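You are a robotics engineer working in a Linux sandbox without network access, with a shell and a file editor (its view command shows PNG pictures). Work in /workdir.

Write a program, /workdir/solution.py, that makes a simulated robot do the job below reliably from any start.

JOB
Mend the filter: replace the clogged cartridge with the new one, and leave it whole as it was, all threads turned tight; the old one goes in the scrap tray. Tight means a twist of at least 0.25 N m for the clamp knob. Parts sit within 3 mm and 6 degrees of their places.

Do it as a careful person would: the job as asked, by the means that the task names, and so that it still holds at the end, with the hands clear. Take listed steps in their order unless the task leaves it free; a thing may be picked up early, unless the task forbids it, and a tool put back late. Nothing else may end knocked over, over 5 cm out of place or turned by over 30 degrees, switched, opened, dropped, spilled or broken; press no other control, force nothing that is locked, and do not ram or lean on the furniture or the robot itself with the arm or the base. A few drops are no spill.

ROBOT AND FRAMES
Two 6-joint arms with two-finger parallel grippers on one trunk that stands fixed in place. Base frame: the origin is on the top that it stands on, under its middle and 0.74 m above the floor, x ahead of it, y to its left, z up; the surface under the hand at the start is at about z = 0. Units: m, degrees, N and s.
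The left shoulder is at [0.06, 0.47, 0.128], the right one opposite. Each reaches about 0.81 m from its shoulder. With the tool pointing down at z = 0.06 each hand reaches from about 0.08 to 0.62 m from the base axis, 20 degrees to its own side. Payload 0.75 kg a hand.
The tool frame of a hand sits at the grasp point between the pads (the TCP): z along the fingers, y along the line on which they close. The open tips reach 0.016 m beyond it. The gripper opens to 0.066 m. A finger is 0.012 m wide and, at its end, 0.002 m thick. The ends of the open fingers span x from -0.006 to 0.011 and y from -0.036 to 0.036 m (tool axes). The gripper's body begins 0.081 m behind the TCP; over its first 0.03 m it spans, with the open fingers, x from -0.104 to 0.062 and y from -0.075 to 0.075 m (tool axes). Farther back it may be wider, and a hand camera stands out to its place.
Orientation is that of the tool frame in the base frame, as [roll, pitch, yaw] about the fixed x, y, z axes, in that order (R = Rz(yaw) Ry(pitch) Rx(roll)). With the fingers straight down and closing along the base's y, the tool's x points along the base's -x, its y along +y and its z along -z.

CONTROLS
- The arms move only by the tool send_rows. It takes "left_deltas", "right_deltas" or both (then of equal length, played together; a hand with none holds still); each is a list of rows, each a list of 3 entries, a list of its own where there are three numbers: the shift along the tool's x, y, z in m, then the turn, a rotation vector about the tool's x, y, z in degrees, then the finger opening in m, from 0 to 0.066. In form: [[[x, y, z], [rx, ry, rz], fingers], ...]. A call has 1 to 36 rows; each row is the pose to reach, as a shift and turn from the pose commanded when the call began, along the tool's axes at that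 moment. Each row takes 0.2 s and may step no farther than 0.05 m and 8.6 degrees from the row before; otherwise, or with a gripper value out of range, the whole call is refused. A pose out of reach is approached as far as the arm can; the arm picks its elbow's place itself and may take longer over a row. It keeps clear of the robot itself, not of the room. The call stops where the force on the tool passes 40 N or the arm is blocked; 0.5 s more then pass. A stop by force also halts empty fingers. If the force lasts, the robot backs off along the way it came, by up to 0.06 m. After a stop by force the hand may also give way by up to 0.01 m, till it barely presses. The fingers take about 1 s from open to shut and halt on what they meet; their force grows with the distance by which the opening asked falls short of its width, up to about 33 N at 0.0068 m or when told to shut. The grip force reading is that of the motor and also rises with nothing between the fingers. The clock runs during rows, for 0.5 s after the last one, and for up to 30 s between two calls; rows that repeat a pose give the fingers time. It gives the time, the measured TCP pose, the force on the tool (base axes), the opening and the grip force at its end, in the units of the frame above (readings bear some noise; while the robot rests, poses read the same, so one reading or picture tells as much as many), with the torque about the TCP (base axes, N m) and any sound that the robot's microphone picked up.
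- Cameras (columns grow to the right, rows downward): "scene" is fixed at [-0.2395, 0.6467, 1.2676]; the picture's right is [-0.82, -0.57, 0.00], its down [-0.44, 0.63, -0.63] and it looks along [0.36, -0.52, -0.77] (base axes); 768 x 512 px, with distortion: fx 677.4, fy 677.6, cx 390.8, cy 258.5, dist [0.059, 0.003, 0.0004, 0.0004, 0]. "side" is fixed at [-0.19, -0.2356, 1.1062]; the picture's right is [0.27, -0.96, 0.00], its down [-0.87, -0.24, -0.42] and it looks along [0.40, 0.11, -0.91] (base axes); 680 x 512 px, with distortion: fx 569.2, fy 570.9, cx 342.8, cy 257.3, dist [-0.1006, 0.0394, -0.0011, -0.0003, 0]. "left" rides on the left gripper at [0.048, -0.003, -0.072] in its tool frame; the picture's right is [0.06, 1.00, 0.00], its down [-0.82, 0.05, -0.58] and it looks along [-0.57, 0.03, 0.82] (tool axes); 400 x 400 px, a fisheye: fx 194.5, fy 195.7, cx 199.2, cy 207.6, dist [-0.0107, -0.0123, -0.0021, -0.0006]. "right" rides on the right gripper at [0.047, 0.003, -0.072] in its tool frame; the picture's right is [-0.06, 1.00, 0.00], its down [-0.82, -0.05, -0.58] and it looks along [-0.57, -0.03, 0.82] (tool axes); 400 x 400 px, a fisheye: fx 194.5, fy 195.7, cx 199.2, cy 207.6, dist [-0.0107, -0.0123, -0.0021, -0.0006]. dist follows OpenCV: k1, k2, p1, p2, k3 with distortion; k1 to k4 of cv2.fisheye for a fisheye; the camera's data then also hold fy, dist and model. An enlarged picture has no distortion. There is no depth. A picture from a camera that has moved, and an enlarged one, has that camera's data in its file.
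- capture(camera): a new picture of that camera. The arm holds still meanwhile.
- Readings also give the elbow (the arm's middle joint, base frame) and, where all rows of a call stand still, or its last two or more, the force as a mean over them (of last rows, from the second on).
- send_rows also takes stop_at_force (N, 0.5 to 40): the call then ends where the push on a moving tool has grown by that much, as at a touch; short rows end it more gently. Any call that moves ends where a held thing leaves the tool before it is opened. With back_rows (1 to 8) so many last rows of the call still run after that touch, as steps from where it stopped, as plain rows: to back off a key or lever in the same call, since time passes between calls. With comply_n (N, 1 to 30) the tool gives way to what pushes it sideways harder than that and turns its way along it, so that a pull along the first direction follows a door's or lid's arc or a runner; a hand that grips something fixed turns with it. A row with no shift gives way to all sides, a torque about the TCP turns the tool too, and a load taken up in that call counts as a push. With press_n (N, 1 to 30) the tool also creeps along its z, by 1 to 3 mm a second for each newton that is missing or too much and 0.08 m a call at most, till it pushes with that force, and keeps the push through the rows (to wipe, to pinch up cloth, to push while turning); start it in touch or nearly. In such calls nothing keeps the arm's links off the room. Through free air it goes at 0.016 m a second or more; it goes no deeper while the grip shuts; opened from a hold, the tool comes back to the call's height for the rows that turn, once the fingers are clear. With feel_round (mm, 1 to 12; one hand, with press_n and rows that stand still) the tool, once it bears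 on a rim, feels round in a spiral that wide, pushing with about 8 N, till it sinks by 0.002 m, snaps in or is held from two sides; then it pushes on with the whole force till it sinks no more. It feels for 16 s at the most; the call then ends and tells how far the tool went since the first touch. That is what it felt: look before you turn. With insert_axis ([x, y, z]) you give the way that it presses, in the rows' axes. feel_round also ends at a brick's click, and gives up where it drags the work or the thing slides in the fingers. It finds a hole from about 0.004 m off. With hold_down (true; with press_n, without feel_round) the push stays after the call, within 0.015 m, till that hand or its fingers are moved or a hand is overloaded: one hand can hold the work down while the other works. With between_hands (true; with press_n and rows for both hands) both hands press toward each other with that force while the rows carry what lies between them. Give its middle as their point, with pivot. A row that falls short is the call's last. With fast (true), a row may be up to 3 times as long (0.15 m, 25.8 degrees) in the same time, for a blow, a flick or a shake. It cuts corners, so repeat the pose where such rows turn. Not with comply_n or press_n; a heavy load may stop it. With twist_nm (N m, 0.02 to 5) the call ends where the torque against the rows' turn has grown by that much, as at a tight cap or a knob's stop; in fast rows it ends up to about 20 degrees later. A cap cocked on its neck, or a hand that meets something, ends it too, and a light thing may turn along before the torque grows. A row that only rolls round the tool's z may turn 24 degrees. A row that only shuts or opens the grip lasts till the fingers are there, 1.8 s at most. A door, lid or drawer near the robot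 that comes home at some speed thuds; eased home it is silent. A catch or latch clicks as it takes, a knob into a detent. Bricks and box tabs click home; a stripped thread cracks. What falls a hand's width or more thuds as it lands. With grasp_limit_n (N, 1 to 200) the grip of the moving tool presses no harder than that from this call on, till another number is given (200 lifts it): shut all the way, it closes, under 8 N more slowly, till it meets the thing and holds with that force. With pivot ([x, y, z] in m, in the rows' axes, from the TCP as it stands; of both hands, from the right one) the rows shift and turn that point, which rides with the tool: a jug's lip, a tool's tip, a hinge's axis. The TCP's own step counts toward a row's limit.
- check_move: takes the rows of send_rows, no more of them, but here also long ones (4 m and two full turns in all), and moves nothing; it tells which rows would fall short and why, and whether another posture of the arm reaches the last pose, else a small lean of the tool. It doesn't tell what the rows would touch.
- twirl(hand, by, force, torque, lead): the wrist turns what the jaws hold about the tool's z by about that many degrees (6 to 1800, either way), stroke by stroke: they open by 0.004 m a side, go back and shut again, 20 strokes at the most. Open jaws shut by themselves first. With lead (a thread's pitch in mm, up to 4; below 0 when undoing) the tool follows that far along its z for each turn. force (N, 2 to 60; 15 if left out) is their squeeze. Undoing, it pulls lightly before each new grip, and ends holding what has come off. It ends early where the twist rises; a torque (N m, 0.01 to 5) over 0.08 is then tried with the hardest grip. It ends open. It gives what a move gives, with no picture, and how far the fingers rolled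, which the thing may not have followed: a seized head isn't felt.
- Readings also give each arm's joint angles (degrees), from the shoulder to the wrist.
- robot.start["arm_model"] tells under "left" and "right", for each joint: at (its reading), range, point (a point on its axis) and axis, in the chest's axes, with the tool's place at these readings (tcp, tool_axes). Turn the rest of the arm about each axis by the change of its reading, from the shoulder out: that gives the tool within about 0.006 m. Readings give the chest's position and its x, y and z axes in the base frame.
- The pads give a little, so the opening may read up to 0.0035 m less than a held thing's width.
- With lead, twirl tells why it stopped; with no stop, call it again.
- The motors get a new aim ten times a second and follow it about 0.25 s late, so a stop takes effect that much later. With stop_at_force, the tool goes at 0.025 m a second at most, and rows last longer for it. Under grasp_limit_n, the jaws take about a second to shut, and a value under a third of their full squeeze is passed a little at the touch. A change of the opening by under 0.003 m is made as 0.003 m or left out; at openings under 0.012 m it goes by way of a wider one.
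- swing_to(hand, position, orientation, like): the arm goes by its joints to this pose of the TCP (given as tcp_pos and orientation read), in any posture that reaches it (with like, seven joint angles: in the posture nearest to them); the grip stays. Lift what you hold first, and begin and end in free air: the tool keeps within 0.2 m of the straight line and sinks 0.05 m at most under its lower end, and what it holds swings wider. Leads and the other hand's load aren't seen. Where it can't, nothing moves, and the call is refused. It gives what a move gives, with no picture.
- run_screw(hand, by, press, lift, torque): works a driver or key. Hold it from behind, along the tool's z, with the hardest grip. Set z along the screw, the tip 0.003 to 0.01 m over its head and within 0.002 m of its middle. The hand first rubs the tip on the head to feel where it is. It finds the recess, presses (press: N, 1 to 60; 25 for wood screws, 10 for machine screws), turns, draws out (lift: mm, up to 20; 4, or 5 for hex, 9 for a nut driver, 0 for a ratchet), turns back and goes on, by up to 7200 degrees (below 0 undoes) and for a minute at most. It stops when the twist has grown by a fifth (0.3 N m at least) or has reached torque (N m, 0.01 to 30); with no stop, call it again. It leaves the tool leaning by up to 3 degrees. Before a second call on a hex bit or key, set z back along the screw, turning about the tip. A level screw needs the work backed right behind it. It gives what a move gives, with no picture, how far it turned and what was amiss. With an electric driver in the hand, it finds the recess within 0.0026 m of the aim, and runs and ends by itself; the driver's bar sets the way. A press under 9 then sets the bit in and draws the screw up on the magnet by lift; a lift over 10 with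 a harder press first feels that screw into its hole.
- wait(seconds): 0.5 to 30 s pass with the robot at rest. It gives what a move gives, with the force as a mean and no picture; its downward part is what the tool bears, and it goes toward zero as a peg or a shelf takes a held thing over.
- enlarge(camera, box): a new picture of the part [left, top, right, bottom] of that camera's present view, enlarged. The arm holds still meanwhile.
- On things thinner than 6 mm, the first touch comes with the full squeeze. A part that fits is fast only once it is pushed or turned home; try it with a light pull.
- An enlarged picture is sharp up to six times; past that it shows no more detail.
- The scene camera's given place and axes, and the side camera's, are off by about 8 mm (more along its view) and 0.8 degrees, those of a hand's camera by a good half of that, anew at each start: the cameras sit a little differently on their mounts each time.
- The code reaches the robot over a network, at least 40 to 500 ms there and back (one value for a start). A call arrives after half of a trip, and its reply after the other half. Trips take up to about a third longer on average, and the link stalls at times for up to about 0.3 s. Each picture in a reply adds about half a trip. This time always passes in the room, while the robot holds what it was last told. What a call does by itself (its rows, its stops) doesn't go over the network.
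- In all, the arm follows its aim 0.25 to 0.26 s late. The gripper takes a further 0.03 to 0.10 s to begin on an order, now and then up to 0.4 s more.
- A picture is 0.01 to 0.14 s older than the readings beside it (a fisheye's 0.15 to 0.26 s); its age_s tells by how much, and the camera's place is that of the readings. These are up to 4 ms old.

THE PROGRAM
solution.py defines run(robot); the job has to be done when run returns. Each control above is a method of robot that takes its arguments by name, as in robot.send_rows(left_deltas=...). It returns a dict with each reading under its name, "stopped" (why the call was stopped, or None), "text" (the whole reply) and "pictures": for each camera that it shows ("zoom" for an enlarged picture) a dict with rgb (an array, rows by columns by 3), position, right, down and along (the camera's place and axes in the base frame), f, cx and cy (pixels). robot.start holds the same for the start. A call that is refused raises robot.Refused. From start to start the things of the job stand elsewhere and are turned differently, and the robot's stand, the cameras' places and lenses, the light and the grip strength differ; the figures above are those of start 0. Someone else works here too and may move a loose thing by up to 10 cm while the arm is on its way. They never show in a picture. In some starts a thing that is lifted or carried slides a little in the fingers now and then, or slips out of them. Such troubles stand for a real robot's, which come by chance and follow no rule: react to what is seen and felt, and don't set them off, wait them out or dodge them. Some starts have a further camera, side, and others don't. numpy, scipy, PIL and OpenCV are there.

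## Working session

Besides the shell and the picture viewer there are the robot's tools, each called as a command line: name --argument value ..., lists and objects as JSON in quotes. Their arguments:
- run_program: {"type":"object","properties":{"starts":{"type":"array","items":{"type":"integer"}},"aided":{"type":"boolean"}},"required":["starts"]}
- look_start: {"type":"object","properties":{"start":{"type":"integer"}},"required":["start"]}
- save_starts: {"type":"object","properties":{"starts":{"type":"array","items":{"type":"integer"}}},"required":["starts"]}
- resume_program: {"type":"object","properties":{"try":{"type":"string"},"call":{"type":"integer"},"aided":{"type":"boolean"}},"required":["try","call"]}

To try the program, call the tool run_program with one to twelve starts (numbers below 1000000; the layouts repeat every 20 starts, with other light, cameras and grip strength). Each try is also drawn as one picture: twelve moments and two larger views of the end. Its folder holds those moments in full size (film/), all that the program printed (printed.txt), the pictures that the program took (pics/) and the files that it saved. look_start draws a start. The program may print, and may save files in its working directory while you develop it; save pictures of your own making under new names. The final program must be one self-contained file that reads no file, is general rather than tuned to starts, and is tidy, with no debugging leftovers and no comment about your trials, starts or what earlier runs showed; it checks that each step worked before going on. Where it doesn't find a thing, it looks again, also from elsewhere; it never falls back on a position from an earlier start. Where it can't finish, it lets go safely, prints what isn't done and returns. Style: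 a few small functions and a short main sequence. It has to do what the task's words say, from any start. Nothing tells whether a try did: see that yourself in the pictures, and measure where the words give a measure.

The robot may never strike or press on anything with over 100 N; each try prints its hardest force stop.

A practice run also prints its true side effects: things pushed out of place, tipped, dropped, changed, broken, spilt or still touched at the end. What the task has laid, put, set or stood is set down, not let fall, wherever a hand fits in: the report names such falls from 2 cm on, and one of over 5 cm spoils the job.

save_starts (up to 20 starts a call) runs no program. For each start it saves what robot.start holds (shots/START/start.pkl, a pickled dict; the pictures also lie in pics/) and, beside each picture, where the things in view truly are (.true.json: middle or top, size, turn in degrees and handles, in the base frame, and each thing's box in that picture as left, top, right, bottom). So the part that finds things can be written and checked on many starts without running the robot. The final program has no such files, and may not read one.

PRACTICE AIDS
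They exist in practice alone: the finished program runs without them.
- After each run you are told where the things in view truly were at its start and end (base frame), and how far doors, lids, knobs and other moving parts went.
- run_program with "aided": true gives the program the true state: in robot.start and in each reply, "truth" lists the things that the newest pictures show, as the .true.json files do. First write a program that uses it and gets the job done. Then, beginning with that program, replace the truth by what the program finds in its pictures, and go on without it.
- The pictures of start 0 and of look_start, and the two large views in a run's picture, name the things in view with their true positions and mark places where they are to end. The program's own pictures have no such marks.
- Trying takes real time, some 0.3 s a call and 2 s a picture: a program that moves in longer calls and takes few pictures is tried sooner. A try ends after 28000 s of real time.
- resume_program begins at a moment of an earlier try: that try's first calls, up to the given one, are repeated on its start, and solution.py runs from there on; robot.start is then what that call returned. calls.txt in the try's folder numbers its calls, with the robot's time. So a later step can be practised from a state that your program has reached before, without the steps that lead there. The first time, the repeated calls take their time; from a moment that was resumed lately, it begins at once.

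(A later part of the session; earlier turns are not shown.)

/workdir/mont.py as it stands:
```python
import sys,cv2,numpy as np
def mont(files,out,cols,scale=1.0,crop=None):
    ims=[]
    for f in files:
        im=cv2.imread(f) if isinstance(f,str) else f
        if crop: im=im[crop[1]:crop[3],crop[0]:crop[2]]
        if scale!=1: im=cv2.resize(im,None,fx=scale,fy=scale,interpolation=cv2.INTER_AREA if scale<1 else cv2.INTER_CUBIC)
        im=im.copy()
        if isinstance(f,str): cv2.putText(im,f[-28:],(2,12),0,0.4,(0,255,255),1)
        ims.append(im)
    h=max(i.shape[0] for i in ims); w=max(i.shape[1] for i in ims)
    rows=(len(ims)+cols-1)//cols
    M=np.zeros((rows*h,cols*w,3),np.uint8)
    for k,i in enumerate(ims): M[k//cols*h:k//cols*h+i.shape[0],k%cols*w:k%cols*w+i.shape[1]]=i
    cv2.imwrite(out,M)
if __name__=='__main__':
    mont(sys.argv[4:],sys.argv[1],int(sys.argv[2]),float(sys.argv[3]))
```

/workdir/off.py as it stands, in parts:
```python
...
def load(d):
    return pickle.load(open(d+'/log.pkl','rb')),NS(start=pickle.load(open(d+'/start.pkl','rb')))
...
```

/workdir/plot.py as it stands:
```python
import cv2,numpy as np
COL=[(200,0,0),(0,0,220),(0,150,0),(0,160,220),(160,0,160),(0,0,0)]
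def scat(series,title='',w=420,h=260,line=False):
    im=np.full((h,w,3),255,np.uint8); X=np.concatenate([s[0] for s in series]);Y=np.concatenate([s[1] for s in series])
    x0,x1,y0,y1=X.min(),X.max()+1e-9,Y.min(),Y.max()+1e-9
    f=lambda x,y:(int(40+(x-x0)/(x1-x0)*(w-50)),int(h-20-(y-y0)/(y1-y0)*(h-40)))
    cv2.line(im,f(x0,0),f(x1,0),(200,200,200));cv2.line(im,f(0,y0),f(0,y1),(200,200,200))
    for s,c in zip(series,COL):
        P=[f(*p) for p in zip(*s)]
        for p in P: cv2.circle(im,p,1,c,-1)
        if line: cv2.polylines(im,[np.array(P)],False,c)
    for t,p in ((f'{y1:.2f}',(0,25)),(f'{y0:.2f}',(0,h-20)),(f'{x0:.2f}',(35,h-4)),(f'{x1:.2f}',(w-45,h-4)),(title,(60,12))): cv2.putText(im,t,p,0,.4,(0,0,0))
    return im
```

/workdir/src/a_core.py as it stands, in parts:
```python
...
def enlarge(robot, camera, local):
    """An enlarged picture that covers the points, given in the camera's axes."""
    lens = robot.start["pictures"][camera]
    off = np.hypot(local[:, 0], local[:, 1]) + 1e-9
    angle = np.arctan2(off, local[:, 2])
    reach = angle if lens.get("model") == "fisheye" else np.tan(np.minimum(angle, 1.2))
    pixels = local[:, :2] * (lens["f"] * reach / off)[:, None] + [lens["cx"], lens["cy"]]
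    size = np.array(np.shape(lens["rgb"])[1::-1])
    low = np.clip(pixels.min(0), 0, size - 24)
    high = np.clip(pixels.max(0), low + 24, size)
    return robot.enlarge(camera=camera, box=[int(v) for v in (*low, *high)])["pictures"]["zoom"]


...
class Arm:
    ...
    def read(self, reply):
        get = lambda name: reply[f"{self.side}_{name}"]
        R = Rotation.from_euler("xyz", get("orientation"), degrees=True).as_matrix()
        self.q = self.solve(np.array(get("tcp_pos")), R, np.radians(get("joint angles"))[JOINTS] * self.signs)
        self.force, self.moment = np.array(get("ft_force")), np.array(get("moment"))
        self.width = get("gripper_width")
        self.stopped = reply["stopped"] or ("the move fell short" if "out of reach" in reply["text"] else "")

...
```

```bash
cd /workdir && cat src/e_job.py src/dev.py
```

```text
STROKE = np.radians(135)


class Bench:
    """The two arms and what is known of the things on the table."""

    def __init__(self, robot):
        self.arms = [Arm(robot, "left"), Arm(robot, "right")]
        self.arm = self.worker = self.arms[0]
        self.parts = self.knob, self.bowl, self.ring, self.hood, self.old, self.new = filter_parts()
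        self.tray, self.table, self.rod, self.tight = Tray(), Table(), None, True

    def use(self, arm):
        if arm is not self.arm:
            travel(self.arm, *self.arm.home_pose)
        self.arm = arm

    def nearest(self, point):
        return min(self.arms, key=lambda arm: apart(point, arm.shoulder))

    def overlook(self, point, size):
        travel(self.arm, *lookout(self.arm, point))
        view = self.arm.look(ball(point, size))
        if self.arm.held:
            view.hide(self.arm.held.solid())
        elif self.arm.error.any() and size > 0.1:
            self.table.add(view)
        return view

    def tiles(self, around, span, size):
        points = around + sorted(grid(span, 1.1 * size).reshape(-1, 2) @ np.eye(2, 3), key=np.linalg.norm)
        return [point for point in points if -0.2 < point[0] < 0.55 and 0.1 < apart(point, self.arm.shoulder) < 0.8
                and self.arm.posture(*lookout(self.arm, point)) is not None]

    def search(self, thing, around, stances, span=0.36):
        """Look over the table outwards from around, with one hand and then with the other."""
        size = 0.38 * (0.375 - around[2])
        others = [part for part in self.parts if part.top is not None and thing not in (part, self.ring)]
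        for arm in [self.arm] + [arm for arm in self.arms if arm is not self.arm and not self.arm.held]:
            self.use(arm)
            for tile in self.tiles(around, span, size):
                view = self.overlook(tile, size)
                for part in others:
                    view.hide(part.solid())
                if (recognise_tray if thing is self.tray else recognise)(view, thing, stances(at(tile, 0)), size):
                    return
        raise Missing(f"the {thing.name} is nowhere to be seen")

    def find(self, part, around):
        """Find a part that has fallen or been moved."""
        if apart(around, self.rod) < 0.1:
            view = self.overlook(at(self.rod, part.seat), 0.07)
            if part is self.hood:
                view.hide(self.ring.solid())
            if recognise(view, part, [(at(self.rod, part.seat), UP), (self.rod, UP)], 0.012):
                return
        on_hood = lambda spot: [(at(spot, self.hood.height + part.height), UP)] * (part is self.ring)
        self.search(part, at(around, 0.02), lambda spot: part.stances(spot) + on_hood(spot))

    def find_tray(self, around):
        self.search(self.tray, at(around, self.tray.height), self.tray.stances)

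    def obstacles(self, but):
        """Upright cylinders (x, y, top, radius) round everything except the part and the map's unknown ground."""
        fixed = [(0, 0, 0.09, 0.045), (0, 0, 0.2, 0.02), (-0.08, 0, 1, 0.05), (*self.rod, 0.005), (*self.rod[:2], 0.035, 0.06)]
        fixed += [(*arm.shoulder, 0.07) for arm in self.arms] + ([] if self.tray.top is None else [(*self.tray.top, self.tray.radius)])
        loose = [part for part in self.parts if part.top is not None and part not in (but, but.rider)]
        return np.array(fixed + [(*end[:2], part.solid()[:, 2].max(), part.radius)
                                 for part in loose for end in (part.top, part.middle, 2 * part.middle - part.top)])

    def choose(self, part, groups):
        """The best pose of the first group that has one clear of things; failing that, the clearest in reach."""
        hand, obstacles, rated = np.vstack([BODY, *fingers(OPEN)]), self.obstacles(part), []
        for group in groups:
            for p, R in group:
                q, points, body = self.arm.posture(p, R), (p + hand @ R.T)[:, None], p + BODY @ R.T
                if q is not None and self.arm.posture(p + 0.04 * UP, R) is not None:
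                    gaps = np.maximum(apart(points, obstacles[:, :3]) - obstacles[:, 3], points[..., 2] - obstacles[:, 2])
                    room = min(gaps.min(), (body[:, 2] - self.table.heights(body)).min(), 0.02)
                    rated.append((room > 0.005, room - 0.003 * np.abs(q[[3, 5]]).sum(), p, R))
            if any(clear for clear, *_ in rated):
                break
        if not rated:
            raise Failed(f"the hand cannot get at the {part.name}")
        best = max(rated, key=lambda entry: entry[:2])
        note('choose', best[0], best[1], best[2], np.degrees(self.arm.posture(*best[2:])))
        return max(rated, key=lambda entry: entry[:2])[2:]

    def free_spots(self, part, arms):
        """Bare places that these arms reach, the roomiest and handiest first."""
        bare = self.table.room > part.radius + 0.01
        spots, obstacles = self.table.cells[bare], self.obstacles(part)
        reach = np.array([apart(spots, arm.shoulder) for arm in arms])
        gaps = apart(spots[:, None], obstacles[:, :3]) - obstacles[:, 3]
        merit = (np.minimum(self.table.room[bare], 0.08) + (gaps - np.where(obstacles[:, 2] > 0.1, 0.11, 0.06)).min(1).clip(None, 0)
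                 - 0.3 * (reach - 0.4).clip(0).max(0) - 0.05 * apart(spots, self.rod))
        merit[(reach.min(0) < 0.22) | (reach.max(0) > 0.57) | (gaps.min(1) < part.radius + 0.015)] = -np.inf
        chosen = []
        while merit.max(initial=-np.inf) > -np.inf and len(chosen) < 8:
            chosen.append(spots[merit.argmax()])
            merit[apart(spots, chosen[-1]) < 0.05] = -np.inf
        return chosen

    def on_rod(self, part):
        return apart(part.top, self.rod) < 0.008 and part.axis[2] > 0.9

    def aside(self, part):
        return part is self.hood.rider or (apart(part.solid(), self.rod).min() > 0.045 and part.solid()[:, 2].min() < 0.014)

    def seated(self, part):
        return self.on_rod(part) and abs(part.top[2] - part.seat) < 0.0035 and (self.tight or part is not self.knob)

    def scrapped(self, part):
        return self.tray.surrounds(part.solid())


def survey(bench):
    """Find the filter, calibrate the arm next to it, and look over the table."""
    knob, guess = bench.knob, np.array([0.2, 0.1, bench.knob.seat])
    for attempt in range(3):
        bench.search(knob, guess + 0.04 * attempt * level(attempt), lambda spot: [(at(spot, knob.seat), UP)], 0.3)
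        knob.put(knob.top, UP)
        bench.worker = bench.nearest(knob.top)
        bench.use(bench.worker)
        with suppress(Failed):
            calibrate(bench.arm, knob, knob.seat)
            break
    else:
        raise Missing("the filter was not seen well enough")
    bench.rod, bench.hood.rider = at(knob.top, ROD_TIP), bench.ring
    for part in (knob, bench.bowl, bench.hood, bench.old):
        part.put(at(bench.rod, part.seat), UP)
    for tile in bench.tiles(at(0.7 * bench.rod + 0.3 * bench.arm.shoulder, 0), 0.17, 0.15):
        bench.overlook(tile, 0.15)
    bench.search(bench.new, np.array([0.2, 0, 0.04]), bench.new.stances)
    bench.find_tray(bench.rod * [1, -1.3, 0])


def grasp(bench, part, to_turn):
    """Go over the part, look until it is seen to keep its place, and grip it."""
    arm = bench.arm
    arm.opening = min(2 * part.radius + 0.025, OPEN)
    p, R = bench.choose(part, grips(arm, part, to_turn))
    back = R[:, 2] / -R[2, 2] * (part.solid()[:, 2].max() - p[2] + 0.038)
    travel(arm, p - back, R)
    for look in range(4):
        if not sight(arm, part, 0.012 if look else 0.03):
            raise Failed(f"the {part.name} is not where it was")
        last, (p, R) = p, gripping(part, R)
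        if look and np.linalg.norm(p - last) < 0.004:
            arm.move(p, R, speed=0.04)
            arm.settle(p, R, within=0.0007)
            return close_on(arm, part)
        arm.move(p - 0.8 * back, R, speed=0.05)
        arm.settle(p - 0.8 * back, R, within=0.001)
    raise Failed(f"the {part.name} does not keep still")


def regrip(bench, angle):
    arm, knob = bench.arm, bench.knob
    arm.grip(0.05)
    arm.roll(angle)
    arm.settle(at(bench.rod, knob.top[2] - knob.grip), downward(arm.heading(bench.rod), 0, -angle), within=0.0007)
    close_on(arm, knob)


def unscrew(bench):
    arm, knob, bench.tight = bench.arm, bench.knob, False
    for _ in range(16):
        regrip(bench, -STROKE)
        arm.roll(STROKE)
        regard(arm)
        note(arm.robot.n, 'stroke', knob.top, arm.moment)
        p, R = arm.pose()
        if knob.top[2] > knob.seat + 0.007 and creep(arm, p + 0.012 * UP, R):
            return
    raise Failed("the clamp knob does not come off")


def screw_on(bench):
    """Turn the knob down stroke by stroke, and on in small steps until the twist is well over the idle one."""
    arm, idle = bench.arm, []
    for _ in range(16):
        arm.roll(-STROKE, twist_nm=0.25)
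        if not arm.stopped:
            idle.append(arm.moment[2])
        for _ in range(10 if arm.stopped else 0):
            arm.roll(arm.aim[5] - 0.05)
            note('  twist', arm.moment[2], np.median(idle or 0.2))
            if arm.moment[2] > np.median(idle or 0.2) + 0.42:
                bench.tight = True
                return
        regard(arm)
        note(arm.robot.n, 'stroke', bench.knob.top, arm.moment, np.degrees(arm.q[5]))
        regrip(bench, STROKE)
    raise Failed("the clamp knob does not tighten")


def pick(bench, part, to_turn=False):
    """Take the part into the hand, off the rod if it is there."""
    arm = bench.arm
    if not arm.error.any():
        calibrate(arm, part, part.resting(np.zeros(3), part.axis)[2])
        bench.find_tray(bench.tray.top)
    grasp(bench, part, to_turn)
    if bench.on_rod(part):
        if part is bench.knob:
            unscrew(bench)
        p, R = arm.pose()
        free = p + (CLEAR + part.height - part.top[2]) * UP
        if not creep(arm, p + 0.008 * UP, R):
            raise Failed(f"the {part.name} sticks on the rod")
        arm.move(free, R, speed=0.04, free=False)


def hover(bench, spots):
    p, R = bench.choose(bench.arm.held, placings(bench.arm, spots))
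    travel(bench.arm, p + 0.04 * UP, R)


def set_down(bench, arms):
    hover(bench, bench.free_spots(bench.arm.held, arms))
    regard(bench.arm)
    lower(bench.arm)


def slide_on(bench, part, roll):
    """Bring the held part over the rod's tip, feeling round for it if need be, and down as far as it goes."""
    arm, rod = bench.arm, bench.rod
    mouth = 0.004 if part in (bench.bowl, bench.hood) else part.height
    p, R = carrying(arm, at(rod, CLEAR + part.height), UP, downward(arm.heading(rod), 0, roll))
    travel(arm, p, R)
    for k in range(9):
        regard(arm)
        p, R = carrying(arm, rod + mouth * UP + 0.001 * k ** 0.5 * level(2.4 * k), UP, R)
        arm.move(p + 0.005 * UP, R, speed=0.025, free=False, stop_at_force=14)
        arm.settle(p + 0.003 * UP, R, arm.held_top - mouth * arm.held_axis)
        creep(arm, p - 0.009 * UP, R)
        if part.top[2] < ROD_TIP + mouth - 0.004:
            seat = p + (part.seat - ROD_TIP - mouth) * UP
            if part.top[2] > part.seat + 0.02:
                arm.move(seat + 0.008 * UP, R, speed=0.025, free=False, stop_at_force=12)
            creep(arm, seat - 0.012 * UP, R)
            note(arm.robot.n, 'slid', part.name, k, part.top - rod, part.top[2] - part.seat)
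            return
        arm.move(arm.pose()[0] + 0.01 * UP, R, speed=0.03)
    raise Failed(f"the {part.name} does not go onto the rod")


def take(bench, part, arm, to_turn=False):
    """Have this arm pick the part, or else have the other one put it between the two; tells which."""
    reaches = apart(part.middle, arm.shoulder) < 0.62 or bench.nearest(part.middle) is arm
    bench.use(arm if reaches else bench.nearest(part.middle))
    pick(bench, part, to_turn and reaches)
    if not reaches:
        set_down(bench, bench.arms)
    return reaches


def put_aside(bench, part):
    if take(bench, part, bench.worker):
        set_down(bench, [bench.worker])


def put_on(bench, part):
    """One step towards having the part on the rod: clear it, stand it up, or fit it."""
    to_turn = part.axis[2] < 0.7
    if part is bench.hood and not bench.aside(bench.ring):
        persist(bench, bench.ring, put_aside, bench.aside)
    elif take(bench, part, bench.worker, to_turn):
        if to_turn:
            return set_down(bench, [bench.worker])
        slide_on(bench, part, -STROKE * (part is bench.knob))
        if part is bench.knob:
            screw_on(bench)
        let_go(bench.arm)
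        if not sight(bench.arm, part, 0.01):
            raise Failed(f"the {part.name} is not on its seat")


def put_in_tray(bench, part):
    tray = bench.tray
    if take(bench, part, bench.worker if apart(tray.top, bench.worker.shoulder) < 0.57 else bench.nearest(tray.top)):
        for _ in range(3):
            hover(bench, [at(tray.top, tray.floor)])
            regard(bench.arm)
            view = bench.arm.look(ball(tray.top, 0.1) * [1, 1, 0] + tray.height * UP)
            view.hide(part.solid())
            if recognise_tray(view, tray, [(tray.top, tray.axis)], 0.02):
                break
            bench.find_tray(tray.top)
        lower(bench.arm, tray.floor)
        bench.find_tray(tray.top)
        bench.find(part, part.middle)


def release(bench):
    """Free the hand, setting down what it still holds."""
    arm, part = bench.arm, bench.arm.held
    with suppress(Failed):
        if part and not (bench.on_rod(part) and part.top[2] - part.height < ROD_TIP):
            hover(bench, bench.free_spots(part, [arm]))
    with suppress(Failed):
        if arm.held:
            p, R = arm.pose()
            creep(arm, p - (part.solid()[:, 2].min() + 0.01) * UP, R)
    arm.held = None
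    with suppress(Failed):
        let_go(arm)


def refind(bench, part):
    hood, ring, around = bench.hood, bench.ring, part.middle
    if part.rider:
        hood.rider = hood.top = None
        bench.find(ring, around)
    bench.find(part, around)
    if part is hood and np.linalg.norm(ring.top - ring.height * UP - hood.top) < 0.008 and bench.on_rod(hood):
        hood.rider = ring


def persist(bench, part, act, done):
    """Act on the part until it is done, finding it anew after any mishap."""
    step(f'{act.__name__} {part.name}')
    trouble = "it does not stay in place"
    for _ in range(12):
        if done(part):
            return
        try:
            act(bench, part)
        except Failed as failure:
            trouble = failure
            mishap(failure)
            release(bench)
            refind(bench, part)
    raise Missing(f"gave up on the {part.name}: {trouble}")


def run(robot):
    bench = Bench(robot)
    undone = "the cartridge is not replaced"
    try:
        survey(bench)
        for part in (bench.knob, bench.bowl, bench.hood, bench.ring, bench.old):
            persist(bench, part, put_aside, bench.aside)
        undone = "the filter is not put together again"
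        for part in (bench.new, bench.hood, bench.ring, bench.bowl, bench.knob):
            persist(bench, part, put_on, bench.seated)
        undone = "the clogged cartridge is not in the scrap tray"
        persist(bench, bench.old, put_in_tray, bench.scrapped)
    except (Failed, Missing, robot.Refused) as failure:
        print(f"Not finished, {undone}: {failure}")
        release(bench)
    with suppress(Failed):
        travel(bench.arm, *bench.arm.home_pose)

# ---- development wrapper
import pickle, time, traceback
LOG=[]; CALLS=[]; TAG=['']; TRUTH={}; SPY=[]
def note(*a):
    open('trace.txt','a').write(' '.join(np.array2string(x,precision=4 if np.abs(x).max(initial=0)<.6 else 1,suppress_small=True,max_line_width=300) if isinstance(x,np.ndarray) else f'{x:.4g}' if isinstance(x,float) else str(x) for x in a)+'\n')
def tr(name):
    t=TRUTH.get({'bowl':'filter bowl'}.get(name,name),{}); return f"T{t.get('centre')} {t.get('tilt')}" if t else ''
def step(s): TAG[0]=s; note(SPY[0].n,'=====',s)
def mishap(e): print(SPY[0].n,TAG[0],'MISHAP',str(e)[:90]); note(SPY[0].n,'MISHAP',e)
def seen(part,top,axis,score,share,poses,search):
    LOG[-1].setdefault('fits',[]).append(dict(name=part.name,poses=poses,search=search,top=top,axis=axis,fit=fit_outline.last,score=score,share=share))
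    p,R=LOG[-1]['pose']
    note(SPY[0].n,f'#{len(LOG)-1} saw',part.name,top,'moved',(top-poses[0][0])*1e3,'axis',axis.round(2).tolist(),'tool',(top-p)@R*1e3,f'{score:.2f} {share:.2f}',tr(part.name))
class Spy:
    def __init__(s,robot): s.robot=robot; s.start=robot.start; s.Refused=robot.Refused; s.n=0; s.see(robot.start); SPY.append(s)
    def see(s,r):
        for t in r.get('truth',[]): TRUTH[t['name']]=t
    def __getattr__(s,name):
        def call(**kw):
            r=getattr(s.robot,name)(**kw); s.n+=1; s.see(r)
            CALLS.append(dict(n=s.n,name=name,tag=TAG[0],kw=kw,r={k:v for k,v in r.items() if k!='pictures'}))
            if r.get('stopped'): note(s.n,name,'STOPPED',r['stopped'])
            for k,v in r.items():
                if 'sound' in k or 'heard' in k: note(s.n,'SOUND',k,v)
            return r
        return call
_look=Arm.look
def look(self,points):
    v=_look(self,points)
    LOG.append(dict(tag=TAG[0],n=self.robot.n,cam=self.side,pic=dict(rgb=v.rgb.astype(np.uint8),f=v.f,cx=v.centre[0]+.5,cy=v.centre[1]+.5),origin=v.origin,axes=v.axes,q=self.q,error=self.error.copy(),pose=self.pose(),width=self.width,truth=dict(TRUTH),hidden=np.packbits(v.hidden)))
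    return v
Arm.look=look
_run=run
_init=Bench.__init__
def init(self,robot): _init(self,robot); SPY.append(self)
Bench.__init__=init
def run(robot):
    for c in ('left','right','scene'):
        if c not in robot.start['pictures']: robot.start['pictures'][c]=robot.capture(camera=c)['pictures'][c]
    try: _run(Spy(robot))
    except Failed as e: print(SPY[0].n,TAG[0],'FAILED',e)
    except Exception: print(SPY[0].n,TAG[0],traceback.format_exc()[-700:])
    if len(SPY)>1: np.save('room.npy',SPY[1].table.room.astype(np.float16))
    note(SPY[0].n,'END',time.process_time())
    pickle.dump(LOG,open('log.pkl','wb')); pickle.dump(CALLS,open('calls.pkl','wb'))
    pickle.dump(robot.start,open('start.pkl','wb'))
```

```bash
cd /workdir && cat t3.py off.py sf.py; ls runs | tail -14; ls runs/020_*2 | head; 
```

```text
def run(robot):
    b=Bench(robot); survey(b); arm=b.arm; rng=np.random.default_rng(int(abs(b.rod[0])*1e8))
    name=lambda p:{'bowl':'filter bowl'}.get(p.name,p.name)
    for part in (b.knob,b.bowl,b.hood,b.old,b.new):
        step('drop '+part.name)
        try:
            pick(b,part); spot=b.free_spots(part,[arm])[0]
            R=downward(arm.heading(spot))@turn(np.radians(rng.uniform(3,25))*level(rng.uniform(0,6.3)))
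            travel(arm,at(spot,arm.pose()[0][2]),downward(arm.heading(spot))); arm.move(at(spot,part.height+rng.uniform(.08,.17)),R)
        except Failed as e: print(e)
        arm.grip(OPEN); part.put(at(part.top,part.height),UP); travel(arm,*lookout(arm,part.middle))
    TRUTH.clear(); step('tiles')
    for tile in b.tiles(at(0.7*b.rod+0.3*arm.shoulder,0),0.17,0.135): b.overlook(tile,.135); LOG[-1]['pt']=tile
    robot.capture(camera='scene'); out=[]
    for part in b.parts:
        t=TRUTH.get(name(part)); out.append((part.name[:7],t and t['tilt']))
        if not t or t['centre'][2]<0: continue
        c=np.array(t['centre'])
        try:
            for k in range(2):
                tile=at(c+rng.uniform(-.075,.075,3),.02); step('wide '+part.name); b.overlook(tile,.135); LOG[-1]['pt']=tile
                step('zoom '+part.name); arm.look(ball(c,np.hypot(part.radius,part.height/2)+.025))
            if apart(c,b.rod)>.075 and apart(c,0)>.15 and .2<apart(c,arm.shoulder)<.55 and c[0]<b.rod[0]+.05:
                step('near '+part.name); travel(arm,at(c,max(.125,t['foot_top_z'][1]+.04)),downward(arm.heading(c),0,rng.uniform(-1,1))); arm.look(ball(c,np.hypot(part.radius,part.height/2)+.015))
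        except Failed as e: print(e)
    print(out)
import pickle,glob,sys
from mont import mont
from plot import scat
SEEN=[]
def note(*a): pass
def seen(part,top,axis,score,share,*a): SEEN.append((score,share,top,axis))
for f in sorted(glob.glob('src/[a-e]_*.py')): exec(compile(open(f).read(),f,'exec'))
np.set_printoptions(suppress=True,linewidth=200,precision=2)
class NS:
    def __init__(s,**k): s.__dict__.update(k)
def load(d):
    return pickle.load(open(d+'/log.pkl','rb')),NS(start=pickle.load(open(d+'/start.pkl','rb')))
def vw(e):
    v=View(e['pic'],e['origin'],e['axes'])
    if 'hidden' in e: v.hidden|=np.unpackbits(e['hidden'])[:v.rgb[...,0].size].reshape(v.rgb.shape[:2])
    return v
def draw(v,txt='',fit=True):
    im=v.rgb[...,::-1].astype(np.uint8).copy()
    if fit:
        a,b,ok,_,_=fit_outline.last
        for p,o in zip(b,ok): cv2.circle(im,tuple(p.round().astype(int)),1,(0,255,0) if o else (0,0,255),-1)
    cv2.putText(im,txt,(2,14),0,.5,(0,0,255)); return im
# sf.py "cond" RUN... : logged views with their fits (cond sees i,e,f=last fit or {})
import sys,pickle,glob,cv2,numpy as np
from mont import mont
ims=[]
for d in sys.argv[2:]:
  for d in sorted(glob.glob('runs/'+d)):
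    for i,e in enumerate(pickle.load(open(d+'/log.pkl','rb'))):
        f=(e.get('fits') or [dict(name='',score=0,share=0,search=0)])[-1]; n=e['n']
        if not eval(sys.argv[1]): continue
        im=e['pic']['rgb'][...,::-1].copy()
        h=np.unpackbits(e['hidden'])[:im[...,0].size].reshape(im.shape[:2]); im[(h>0)&(cv2.erode(h,np.ones((3,3)))==0)]=(255,255,0)
        cv2.putText(im,f"{d[5:]} #{i} n{n}",(2,14),0,.5,(0,0,255))
        for k,f in enumerate(e.get('fits',[])):
            for p,o in zip(f['fit'][1],f['fit'][2]): cv2.circle(im,tuple(np.clip(p,-999,999).round().astype(int)),1,(0,255,0) if o else (0,0,255),-1)
            cv2.putText(im,f"{f['name'][:9]} {f['score']:.2f} {f['share']:.2f}",(2,30+16*k),0,.5,(0,0,255))
        ims.append(im)
print(len(ims)); mont(ims[:30],'v/a.png',6 if len(ims)>20 else 5 if len(ims)>8 else 4,.8 if len(ims)>20 else 1)
018_start5
018_start8
019_start0
019_start19
019_start5
019_start8
020_start1
020_start12
020_start14
020_start16
020_start19
020_start2
020_start4
020_start7
runs/020_start12:
calls.pkl
calls.txt
film
film.png
log.pkl
pics
printed.txt
room.npy
solution.py
```

```bash
cd /workdir && for s in 2 19; do cat runs/020_start$s/printed.txt | head -20; grep -v creep runs/020_start$s/trace.txt | tail -22 | cut -c1-200; done
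```

```text
[('clamp k', None), ('bowl', None), ('spacer ', None), ('straine', None), ('clogged', None), ('new car', None)]
156 ===== drop strainer hood
choose True 0.01368 [0.2879 0.1539 0.101 ] [-53.8  10.  101.8   2.2  68.5   4.6]
159 #39 saw spacer ring [0.2876 0.1536 0.1246] moved [-0.351  -0.27   -0.3956] axis [-0.0, 0.0, 1.0] tool [ 2.6 -0.9 39. ] 0.64 0.78 T[0.285, 0.15, 0.115] 0
159 #39 saw strainer hood [0.2878 0.1535 0.1039] moved [ 0.2  0.  -0.7] axis [-0.01, 0.01, 1.0] tool [ 2.6 -0.7 59.7] 1.00 0.76 T[0.285, 0.15, 0.092] 0
162 #40 saw spacer ring [0.2878 0.1536 0.1246] moved [ 0.2 -0.2  0.7] axis [0.0, -0.0, 1.0] tool [ 0.3  0.3 24.2] 0.67 0.90 T[0.285, 0.15, 0.115] 0
162 #40 saw strainer hood [0.2879 0.1536 0.1045] moved [ 0.0879 -0.0116 -0.1331] axis [-0.01, 0.01, 1.0] tool [ 0.1  0.4 44.3] 1.00 0.82 T[0.285, 0.15, 0.092] 0
164 close strainer hood 0.0448
172 SOUND heard thud
175 ===== drop clogged cartridge
choose True 0.01965 [0.2879 0.1539 0.092 ] [-53.8  10.7 102.7   2.2  66.9   4.6]
178 #41 saw clogged cartridge [0.287  0.1546 0.1046] moved [-0.9  0.7  2.6] axis [-0.0, 0.0, 1.0] tool [ 3.8 -0.1 35.8] 0.71 0.87 T[0.285, 0.15, 0.066] 0
181 #42 saw clogged cartridge [0.2868 0.1545 0.1047] moved [-0.2443 -0.0764  0.0822] axis [-0.01, 0.0, 1.0] tool [-0.2 -0.7 25.8] 0.70 0.92 T[0.285, 0.15, 0.066] 0
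185 close clogged cartridge 0.0374
193 SOUND heard thud
194 ===== drop new cartridge
choose True 0.01965 [0.1454 0.129  0.0667] [-75.6   6.4 114.1   2.2  59.8   4.4]
197 #43 saw new cartridge [0.1438 0.1289 0.0748] moved [-1.6 -0.1 -1.9] axis [-0.0, 0.01, 1.0] tool [ 3.  -2.3 42. ] 0.87 0.90 T[0.141, 0.125, 0.036] 0
200 #44 saw new cartridge [0.1436 0.1291 0.0747] moved [-0.2309  0.2783 -0.0582] axis [-0.0, 0.0, 1.0] tool [-0.1 -0.2 28.2] 0.80 0.96 T[0.141, 0.125, 0.036] 0
204 close new cartridge 0.0378
210 SOUND heard thud
211 ===== tiles
228 END 35.79
[('clamp k', None), ('bowl', None), ('spacer ', None), ('straine', None), ('clogged', None), ('new car', None)]
163 ===== drop strainer hood
choose True 0.0139 [ 0.1127 -0.1027  0.101 ] [ 81.6   6.5 105.7   1.8  66.2  -0.7]
166 #41 saw spacer ring [ 0.1125 -0.1025  0.125 ] moved [-0.1659  0.1914  0.0042] axis [0.01, -0.01, 1.0] tool [-0.3  0.7 35.8] 0.64 0.80 T[0.115, -0.1, 0.115] 0
166 #41 saw strainer hood [ 0.1123 -0.1024  0.1052] moved [ 0.018  -0.0329  0.1602] axis [0.01, -0.01, 1.0] tool [-0.6  1.  55.6] 1.00 0.78 T[0.115, -0.1, 0.092] 0
168 #42 saw spacer ring [ 0.1123 -0.1023  0.1251] moved [-0.3148  0.3429 -0.0497] axis [0.01, -0.01, 1.0] tool [ 0.5 -0.2 25.1] 0.60 0.93 T[0.115, -0.1, 0.115] 0
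168 #42 saw strainer hood [ 0.1121 -0.1022  0.1051] moved [ 0.0226 -0.0079 -0.0038] axis [0.01, -0.02, 1.0] tool [ 0.3  0.  45.1] 1.00 0.85 T[0.115, -0.1, 0.092] 0
173 close strainer hood 0.0445
182 SOUND heard thud
183 ===== drop clogged cartridge
choose True 0.01987 [ 0.1127 -0.1027  0.092 ] [ 81.6   7.2 106.7   1.8  64.6  -0.7]
186 #43 saw clogged cartridge [ 0.1118 -0.1035  0.1047] moved [-0.9 -0.8  2.7] axis [0.01, -0.01, 1.0] tool [ 0.7  0.8 34.1] 0.70 0.87 T[0.115, -0.1, 0.066] 0
189 #44 saw clogged cartridge [ 0.112  -0.1035  0.1046] moved [ 0.1828 -0.0114 -0.0612] axis [0.01, -0.01, 1.0] tool [-0.   0.5 28.1] 0.67 0.90 T[0.115, -0.1, 0.066] 0
192 close clogged cartridge 0.0372
200 SOUND heard thud
201 ===== drop new cartridge
choose True 0.01988 [0.1463 0.0228 0.065 ] [79.9 32.3 73.   1.8 73.2 -0.6]
204 #45 saw new cartridge [0.1461 0.0231 0.0743] moved [-0.2  0.3 -0.6] axis [0.0, -0.03, 1.0] tool [ 0.2 -1.  38.5] 0.83 0.87 T[0.148, 0.027, 0.036] 0
207 #46 saw new cartridge [0.1462 0.0232 0.0745] moved [0.1568 0.0428 0.1799] axis [0.01, -0.01, 1.0] tool [-0.3  0.5 28.1] 0.81 0.93 T[0.148, 0.027, 0.036] 0
209 close new cartridge 0.0376
216 SOUND heard thud
217 ===== tiles
236 END 36.83
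```

View /workdir/runs/020_start2/film.png

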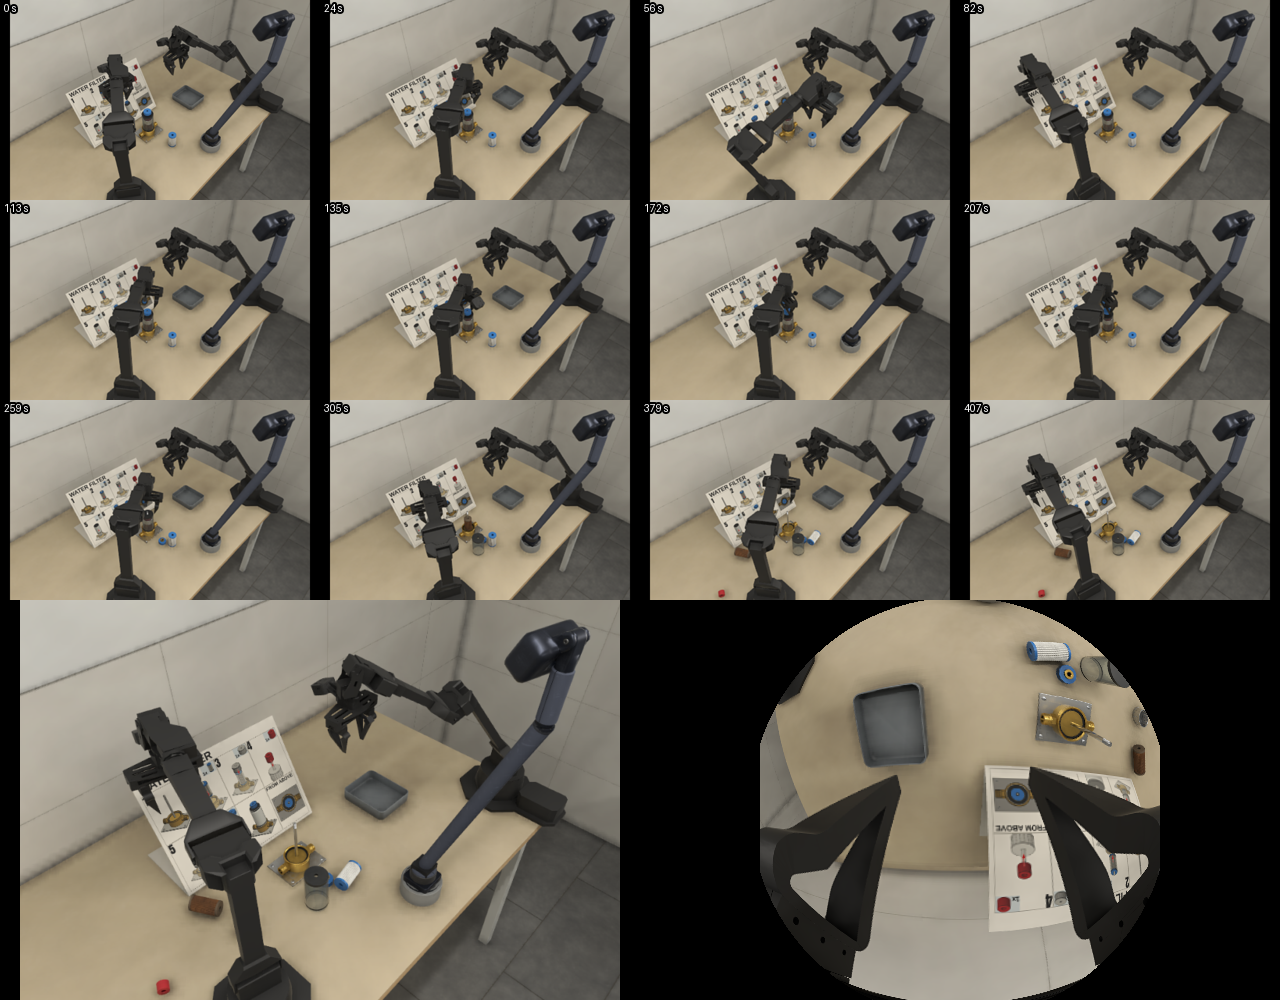

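```bash
cd /workdir && python3 -c "
import pickle
for s in (2,19,12):
    C=pickle.load(open(f'runs/020_start{s}/calls.pkl','rb'))
    print(s,[(c['n'],len(c['r'].get('truth',[])) if 'truth' in c['r'] else None) for c in C if c['name'] in('enlarge','capture')][-22:])
    print(C[-1]['r']['text'][-400:])
"; tail -3 runs/020_start2/calls.txt
```

```text
2 [(91, 8), (97, 8), (106, 8), (113, 8), (122, 8), (143, 0), (145, 0), (159, 0), (162, 0), (178, 0), (181, 0), (197, 0), (200, 0), (213, 0), (215, 0), (217, 0), (219, 0), (221, 0), (223, 0), (225, 0), (227, 0), (228, 0)]
taken
19 [(105, 9), (110, 9), (116, 9), (130, 9), (147, 0), (150, 0), (166, 0), (168, 0), (186, 0), (189, 0), (204, 0), (207, 0), (219, 0), (221, 0), (223, 0), (225, 0), (227, 0), (229, 0), (231, 0), (233, 0), (235, 0), (236, 0)]
taken
12 [(236, 8), (237, 8), (239, 8), (240, 8), (243, 9), (247, 9), (248, 9), (250, 9), (251, 9), (253, 9), (254, 9), (256, 9), (257, 9), (259, 8), (260, 8), (262, 8), (263, 8), (265, 7), (266, 7), (268, 8), (269, 8), (272, 8)]
2.92 times; it has an f, cx and cy of its own
226 406.7 s send_rows
227 406.9 s enlarge
228 407.1 s capture
```

```bash
cd /workdir && python3 -c "
import pickle
for s,a,b in ((2,122,146),(19,130,150)):
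    C=pickle.load(open(f'runs/020_start{s}/calls.pkl','rb'))
    for c in C[a-1:b]:
        r=c['r']; side='left' if s==2 else 'right'
        print(s,c['n'],c['name'],c['tag'],len(r.get('truth',[])),r.get(side+'_tcp_pos'),r.get(side+'_gripper_width'),r.get('heard'),r.get('time_s'))
"
```

```text
2 122 enlarge drop clamp knob 8 None None None None
2 123 send_rows drop clamp knob 8 [0.2829, 0.1517, 0.1626] 0.0368 None 222.2
2 124 send_rows drop clamp knob 8 [0.2833, 0.1519, 0.1649] 0.0368 None 223.2
2 125 send_rows drop clamp knob 8 [0.2834, 0.1516, 0.1671] 0.0368 None 224.3
2 126 send_rows drop clamp knob 8 [0.2836, 0.1515, 0.1694] 0.0368 None 225.3
2 127 send_rows drop clamp knob 8 [0.2835, 0.1516, 0.1728] 0.0368 None 226.4
2 128 send_rows drop clamp knob 8 [0.2832, 0.1519, 0.1752] 0.0368 None 227.5
2 129 send_rows drop clamp knob 8 [0.2836, 0.1512, 0.1776] 0.0368 None 228.5
2 130 send_rows drop clamp knob 8 [0.2834, 0.151, 0.1805] 0.0368 None 229.6
2 131 send_rows drop clamp knob 8 [0.2834, 0.151, 0.1883] 0.0368 None 230.8
2 132 send_rows drop clamp knob 8 [0.2838, 0.1508, 0.1948] 0.0368 None 231.9
2 133 send_rows drop clamp knob 8 [0.2836, 0.1518, 0.201] 0.0368 None 232.9
2 134 send_rows drop clamp knob 8 [0.2539, 0.2871, 0.2032] 0.0368 None 239.6
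2 135 send_rows drop clamp knob 8 [0.254, 0.2875, 0.189] 0.0368 None 240.6
2 136 send_rows drop clamp knob 8 [0.2543, 0.2897, 0.1625] 0.0368 None 244.3
2 137 send_rows drop clamp knob 8 [0.2543, 0.2896, 0.1617] 0.0659 thud 245.5
2 138 send_rows drop clamp knob 0 [0.2545, 0.2897, 0.1847] 0.0659 None 246.8
2 139 send_rows drop clamp knob 0 [0.2543, 0.2888, 0.188] 0.0659 None 247.8
2 140 send_rows drop clamp knob 0 [0.2851, 0.2583, 0.3034] 0.0659 None 252.9
2 141 send_rows drop bowl 0 [0.2814, 0.1527, 0.1881] 0.0659 None 255.4
2 142 send_rows drop bowl 0 [0.2832, 0.1507, 0.1759] 0.0659 None 256.4
2 143 enlarge drop bowl 0 None None None None
2 144 send_rows drop bowl 0 [0.2824, 0.1515, 0.1625] 0.0659 None 259.4
2 145 enlarge drop bowl 0 None None None None
2 146 send_rows drop bowl 0 [0.2824, 0.1517, 0.1269] 0.0659 None 261.8
19 130 enlarge drop clamp knob 9 None None None None
19 131 send_rows drop clamp knob 9 [0.109, -0.0973, 0.1694] 0.0357 None 253.2
19 132 send_rows drop clamp knob 9 [0.1089, -0.097, 0.1722] 0.0357 None 254.3
19 133 send_rows drop clamp knob 9 [0.1093, -0.0967, 0.1748] 0.0357 None 255.4
19 134 send_rows drop clamp knob 9 [0.1091, -0.0975, 0.1777] 0.0357 None 256.5
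19 135 send_rows drop clamp knob 9 [0.1082, -0.0972, 0.1801] 0.0357 None 257.7
19 136 send_rows drop clamp knob 9 [0.1082, -0.0969, 0.1826] 0.0357 None 258.8
19 137 send_rows drop clamp knob 9 [0.1082, -0.0967, 0.1844] 0.0357 None 260.0
19 138 send_rows drop clamp knob 9 [0.108, -0.0972, 0.1869] 0.0357 None 261.1
19 139 send_rows drop clamp knob 9 [0.1083, -0.0967, 0.1953] 0.0357 None 262.5
19 140 send_rows drop clamp knob 9 [0.0648, -0.2322, 0.2062] 0.0357 None 269.4
19 141 send_rows drop clamp knob 9 [0.0643, -0.2308, 0.1943] 0.0357 None 270.5
19 142 send_rows drop clamp knob 9 [0.0636, -0.2324, 0.1866] 0.0357 None 272.6
19 143 send_rows drop clamp knob 9 [0.0636, -0.2321, 0.1865] 0.0657 thud 274.0
19 144 send_rows drop clamp knob 0 [0.0662, -0.1923, 0.3099] 0.0657 None 278.0
19 145 send_rows drop bowl 0 [0.1074, -0.0982, 0.1937] 0.0657 None 280.5
19 146 send_rows drop bowl 0 [0.1088, -0.0959, 0.1797] 0.0657 None 281.8
19 147 enlarge drop bowl 0 None None None None
19 148 send_rows drop bowl 0 [0.1092, -0.0966, 0.1688] 0.0657 None 285.1
19 149 send_rows drop bowl 0 [0.1086, -0.0974, 0.1672] 0.0657 None 286.1
19 150 enlarge drop bowl 0 None None None None
```

```bash
cd /workdir && cat > e1.py <<'E'
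import pickle,glob,numpy as np
rows=[]
for d in sorted(glob.glob('runs/019_*')+glob.glob('runs/020_*')):
    C={c['n']:c for c in pickle.load(open(d+'/calls.pkl','rb'))}; L=pickle.load(open(d+'/log.pkl','rb')); S=pickle.load(open(d+'/start.pkl','rb'))
    for e in L:
        b=C[e['n']]['kw']['box']; l=S['pictures'][e['cam']]
        r=max(np.hypot(x-l['cx'],y-l['cy']) for x in b[::2] for y in b[1::2])
        r2=max(np.hypot(x-200,y-200) for x in b[::2] for y in b[1::2])
        rows.append((r/l['f'],r2,e['pic']['f'],b,e['pic']['rgb'].shape[:2],round(l['f'])))
rows.sort(key=lambda r:-r[0])
print(len(rows))
for r in rows[:60:2]: print(f'{r[0]:.3f} {r[1]:.0f} {r[2]:.0f}',*r[3:])
print([ (round(r[0],3),round(r[2])) for r in rows if r[2]<150][-5:])
E
python3 e1.py
```

```text
1016
1.161 219 93 [121, 0, 288, 131] (400, 400) 194
1.161 219 93 [115, 0, 288, 126] (400, 400) 194
1.159 218 93 [116, 0, 287, 131] (400, 400) 194
1.155 217 93 [122, 0, 285, 129] (400, 400) 194
1.152 217 93 [115, 0, 281, 152] (400, 400) 194
1.151 217 93 [126, 0, 283, 138] (400, 400) 194
1.147 216 93 [115, 1, 280, 154] (400, 400) 194
1.142 215 93 [122, 0, 278, 121] (400, 400) 194
1.142 215 93 [128, 0, 278, 123] (400, 400) 194
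1.140 214 93 [124, 0, 277, 134] (400, 400) 194
1.140 214 93 [125, 0, 277, 121] (400, 400) 194
1.135 214 93 [124, 0, 263, 122] (400, 400) 194
1.131 213 93 [129, 0, 272, 122] (400, 400) 194
1.113 210 93 [113, 9, 280, 167] (400, 400) 194
1.104 207 93 [119, 10, 283, 164] (400, 400) 194
1.099 207 137 [113, 12, 277, 167] (400, 400) 194
1.091 205 93 [118, 13, 284, 169] (400, 400) 194
1.086 204 140 [126, 12, 279, 154] (400, 400) 194
1.080 203 239 [120, 15, 283, 168] (400, 400) 194
1.077 202 255 [133, 14, 279, 150] (400, 400) 194
1.075 202 247 [123, 14, 278, 160] (400, 400) 194
1.073 202 247 [119, 15, 276, 163] (400, 400) 194
1.071 202 243 [115, 17, 280, 173] (400, 400) 194
1.068 201 252 [122, 15, 277, 161] (400, 400) 194
1.067 201 256 [122, 15, 274, 157] (400, 400) 194
1.066 201 254 [120, 16, 275, 162] (400, 400) 194
1.065 200 256 [125, 16, 278, 160] (400, 400) 194
1.065 200 255 [124, 16, 278, 161] (400, 400) 194
1.064 200 256 [121, 16, 275, 161] (400, 400) 194
1.064 200 249 [119, 18, 282, 173] (400, 400) 194
[(np.float64(1.099), 137), (np.float64(1.099), 137), (np.float64(1.091), 93), (np.float64(1.09), 93), (np.float64(1.086), 140)]
```

```bash
cd /workdir && python3 - <<'E'
import re
s=open('src/a_core.py').read()
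old=s[s.index('    pixels = local[:, :2] * (lens["f"]'):s.index('    return robot.enlarge')]
new='''    offsets = local[:, :2] * (reach / off)[:, None]
    pixels = offsets * lens["f"] / max(np.hypot(*np.abs(offsets).max(0)), 1) + [lens["cx"], lens["cy"]]
    size = np.array(np.shape(lens["rgb"])[1::-1])
    low = np.clip(pixels.min(0), 0, size - 24)
    high = np.clip(pixels.max(0), low + 24, size)
'''
open('src/a_core.py','w').write(s.replace(old,new))
E
python3 sf.py "e['tag'].startswith('zoom') and i%2==0 or e['tag'].startswith('zoom') and i%2==1" 020_start1 020_start4 020_start7
```

```text
36
```

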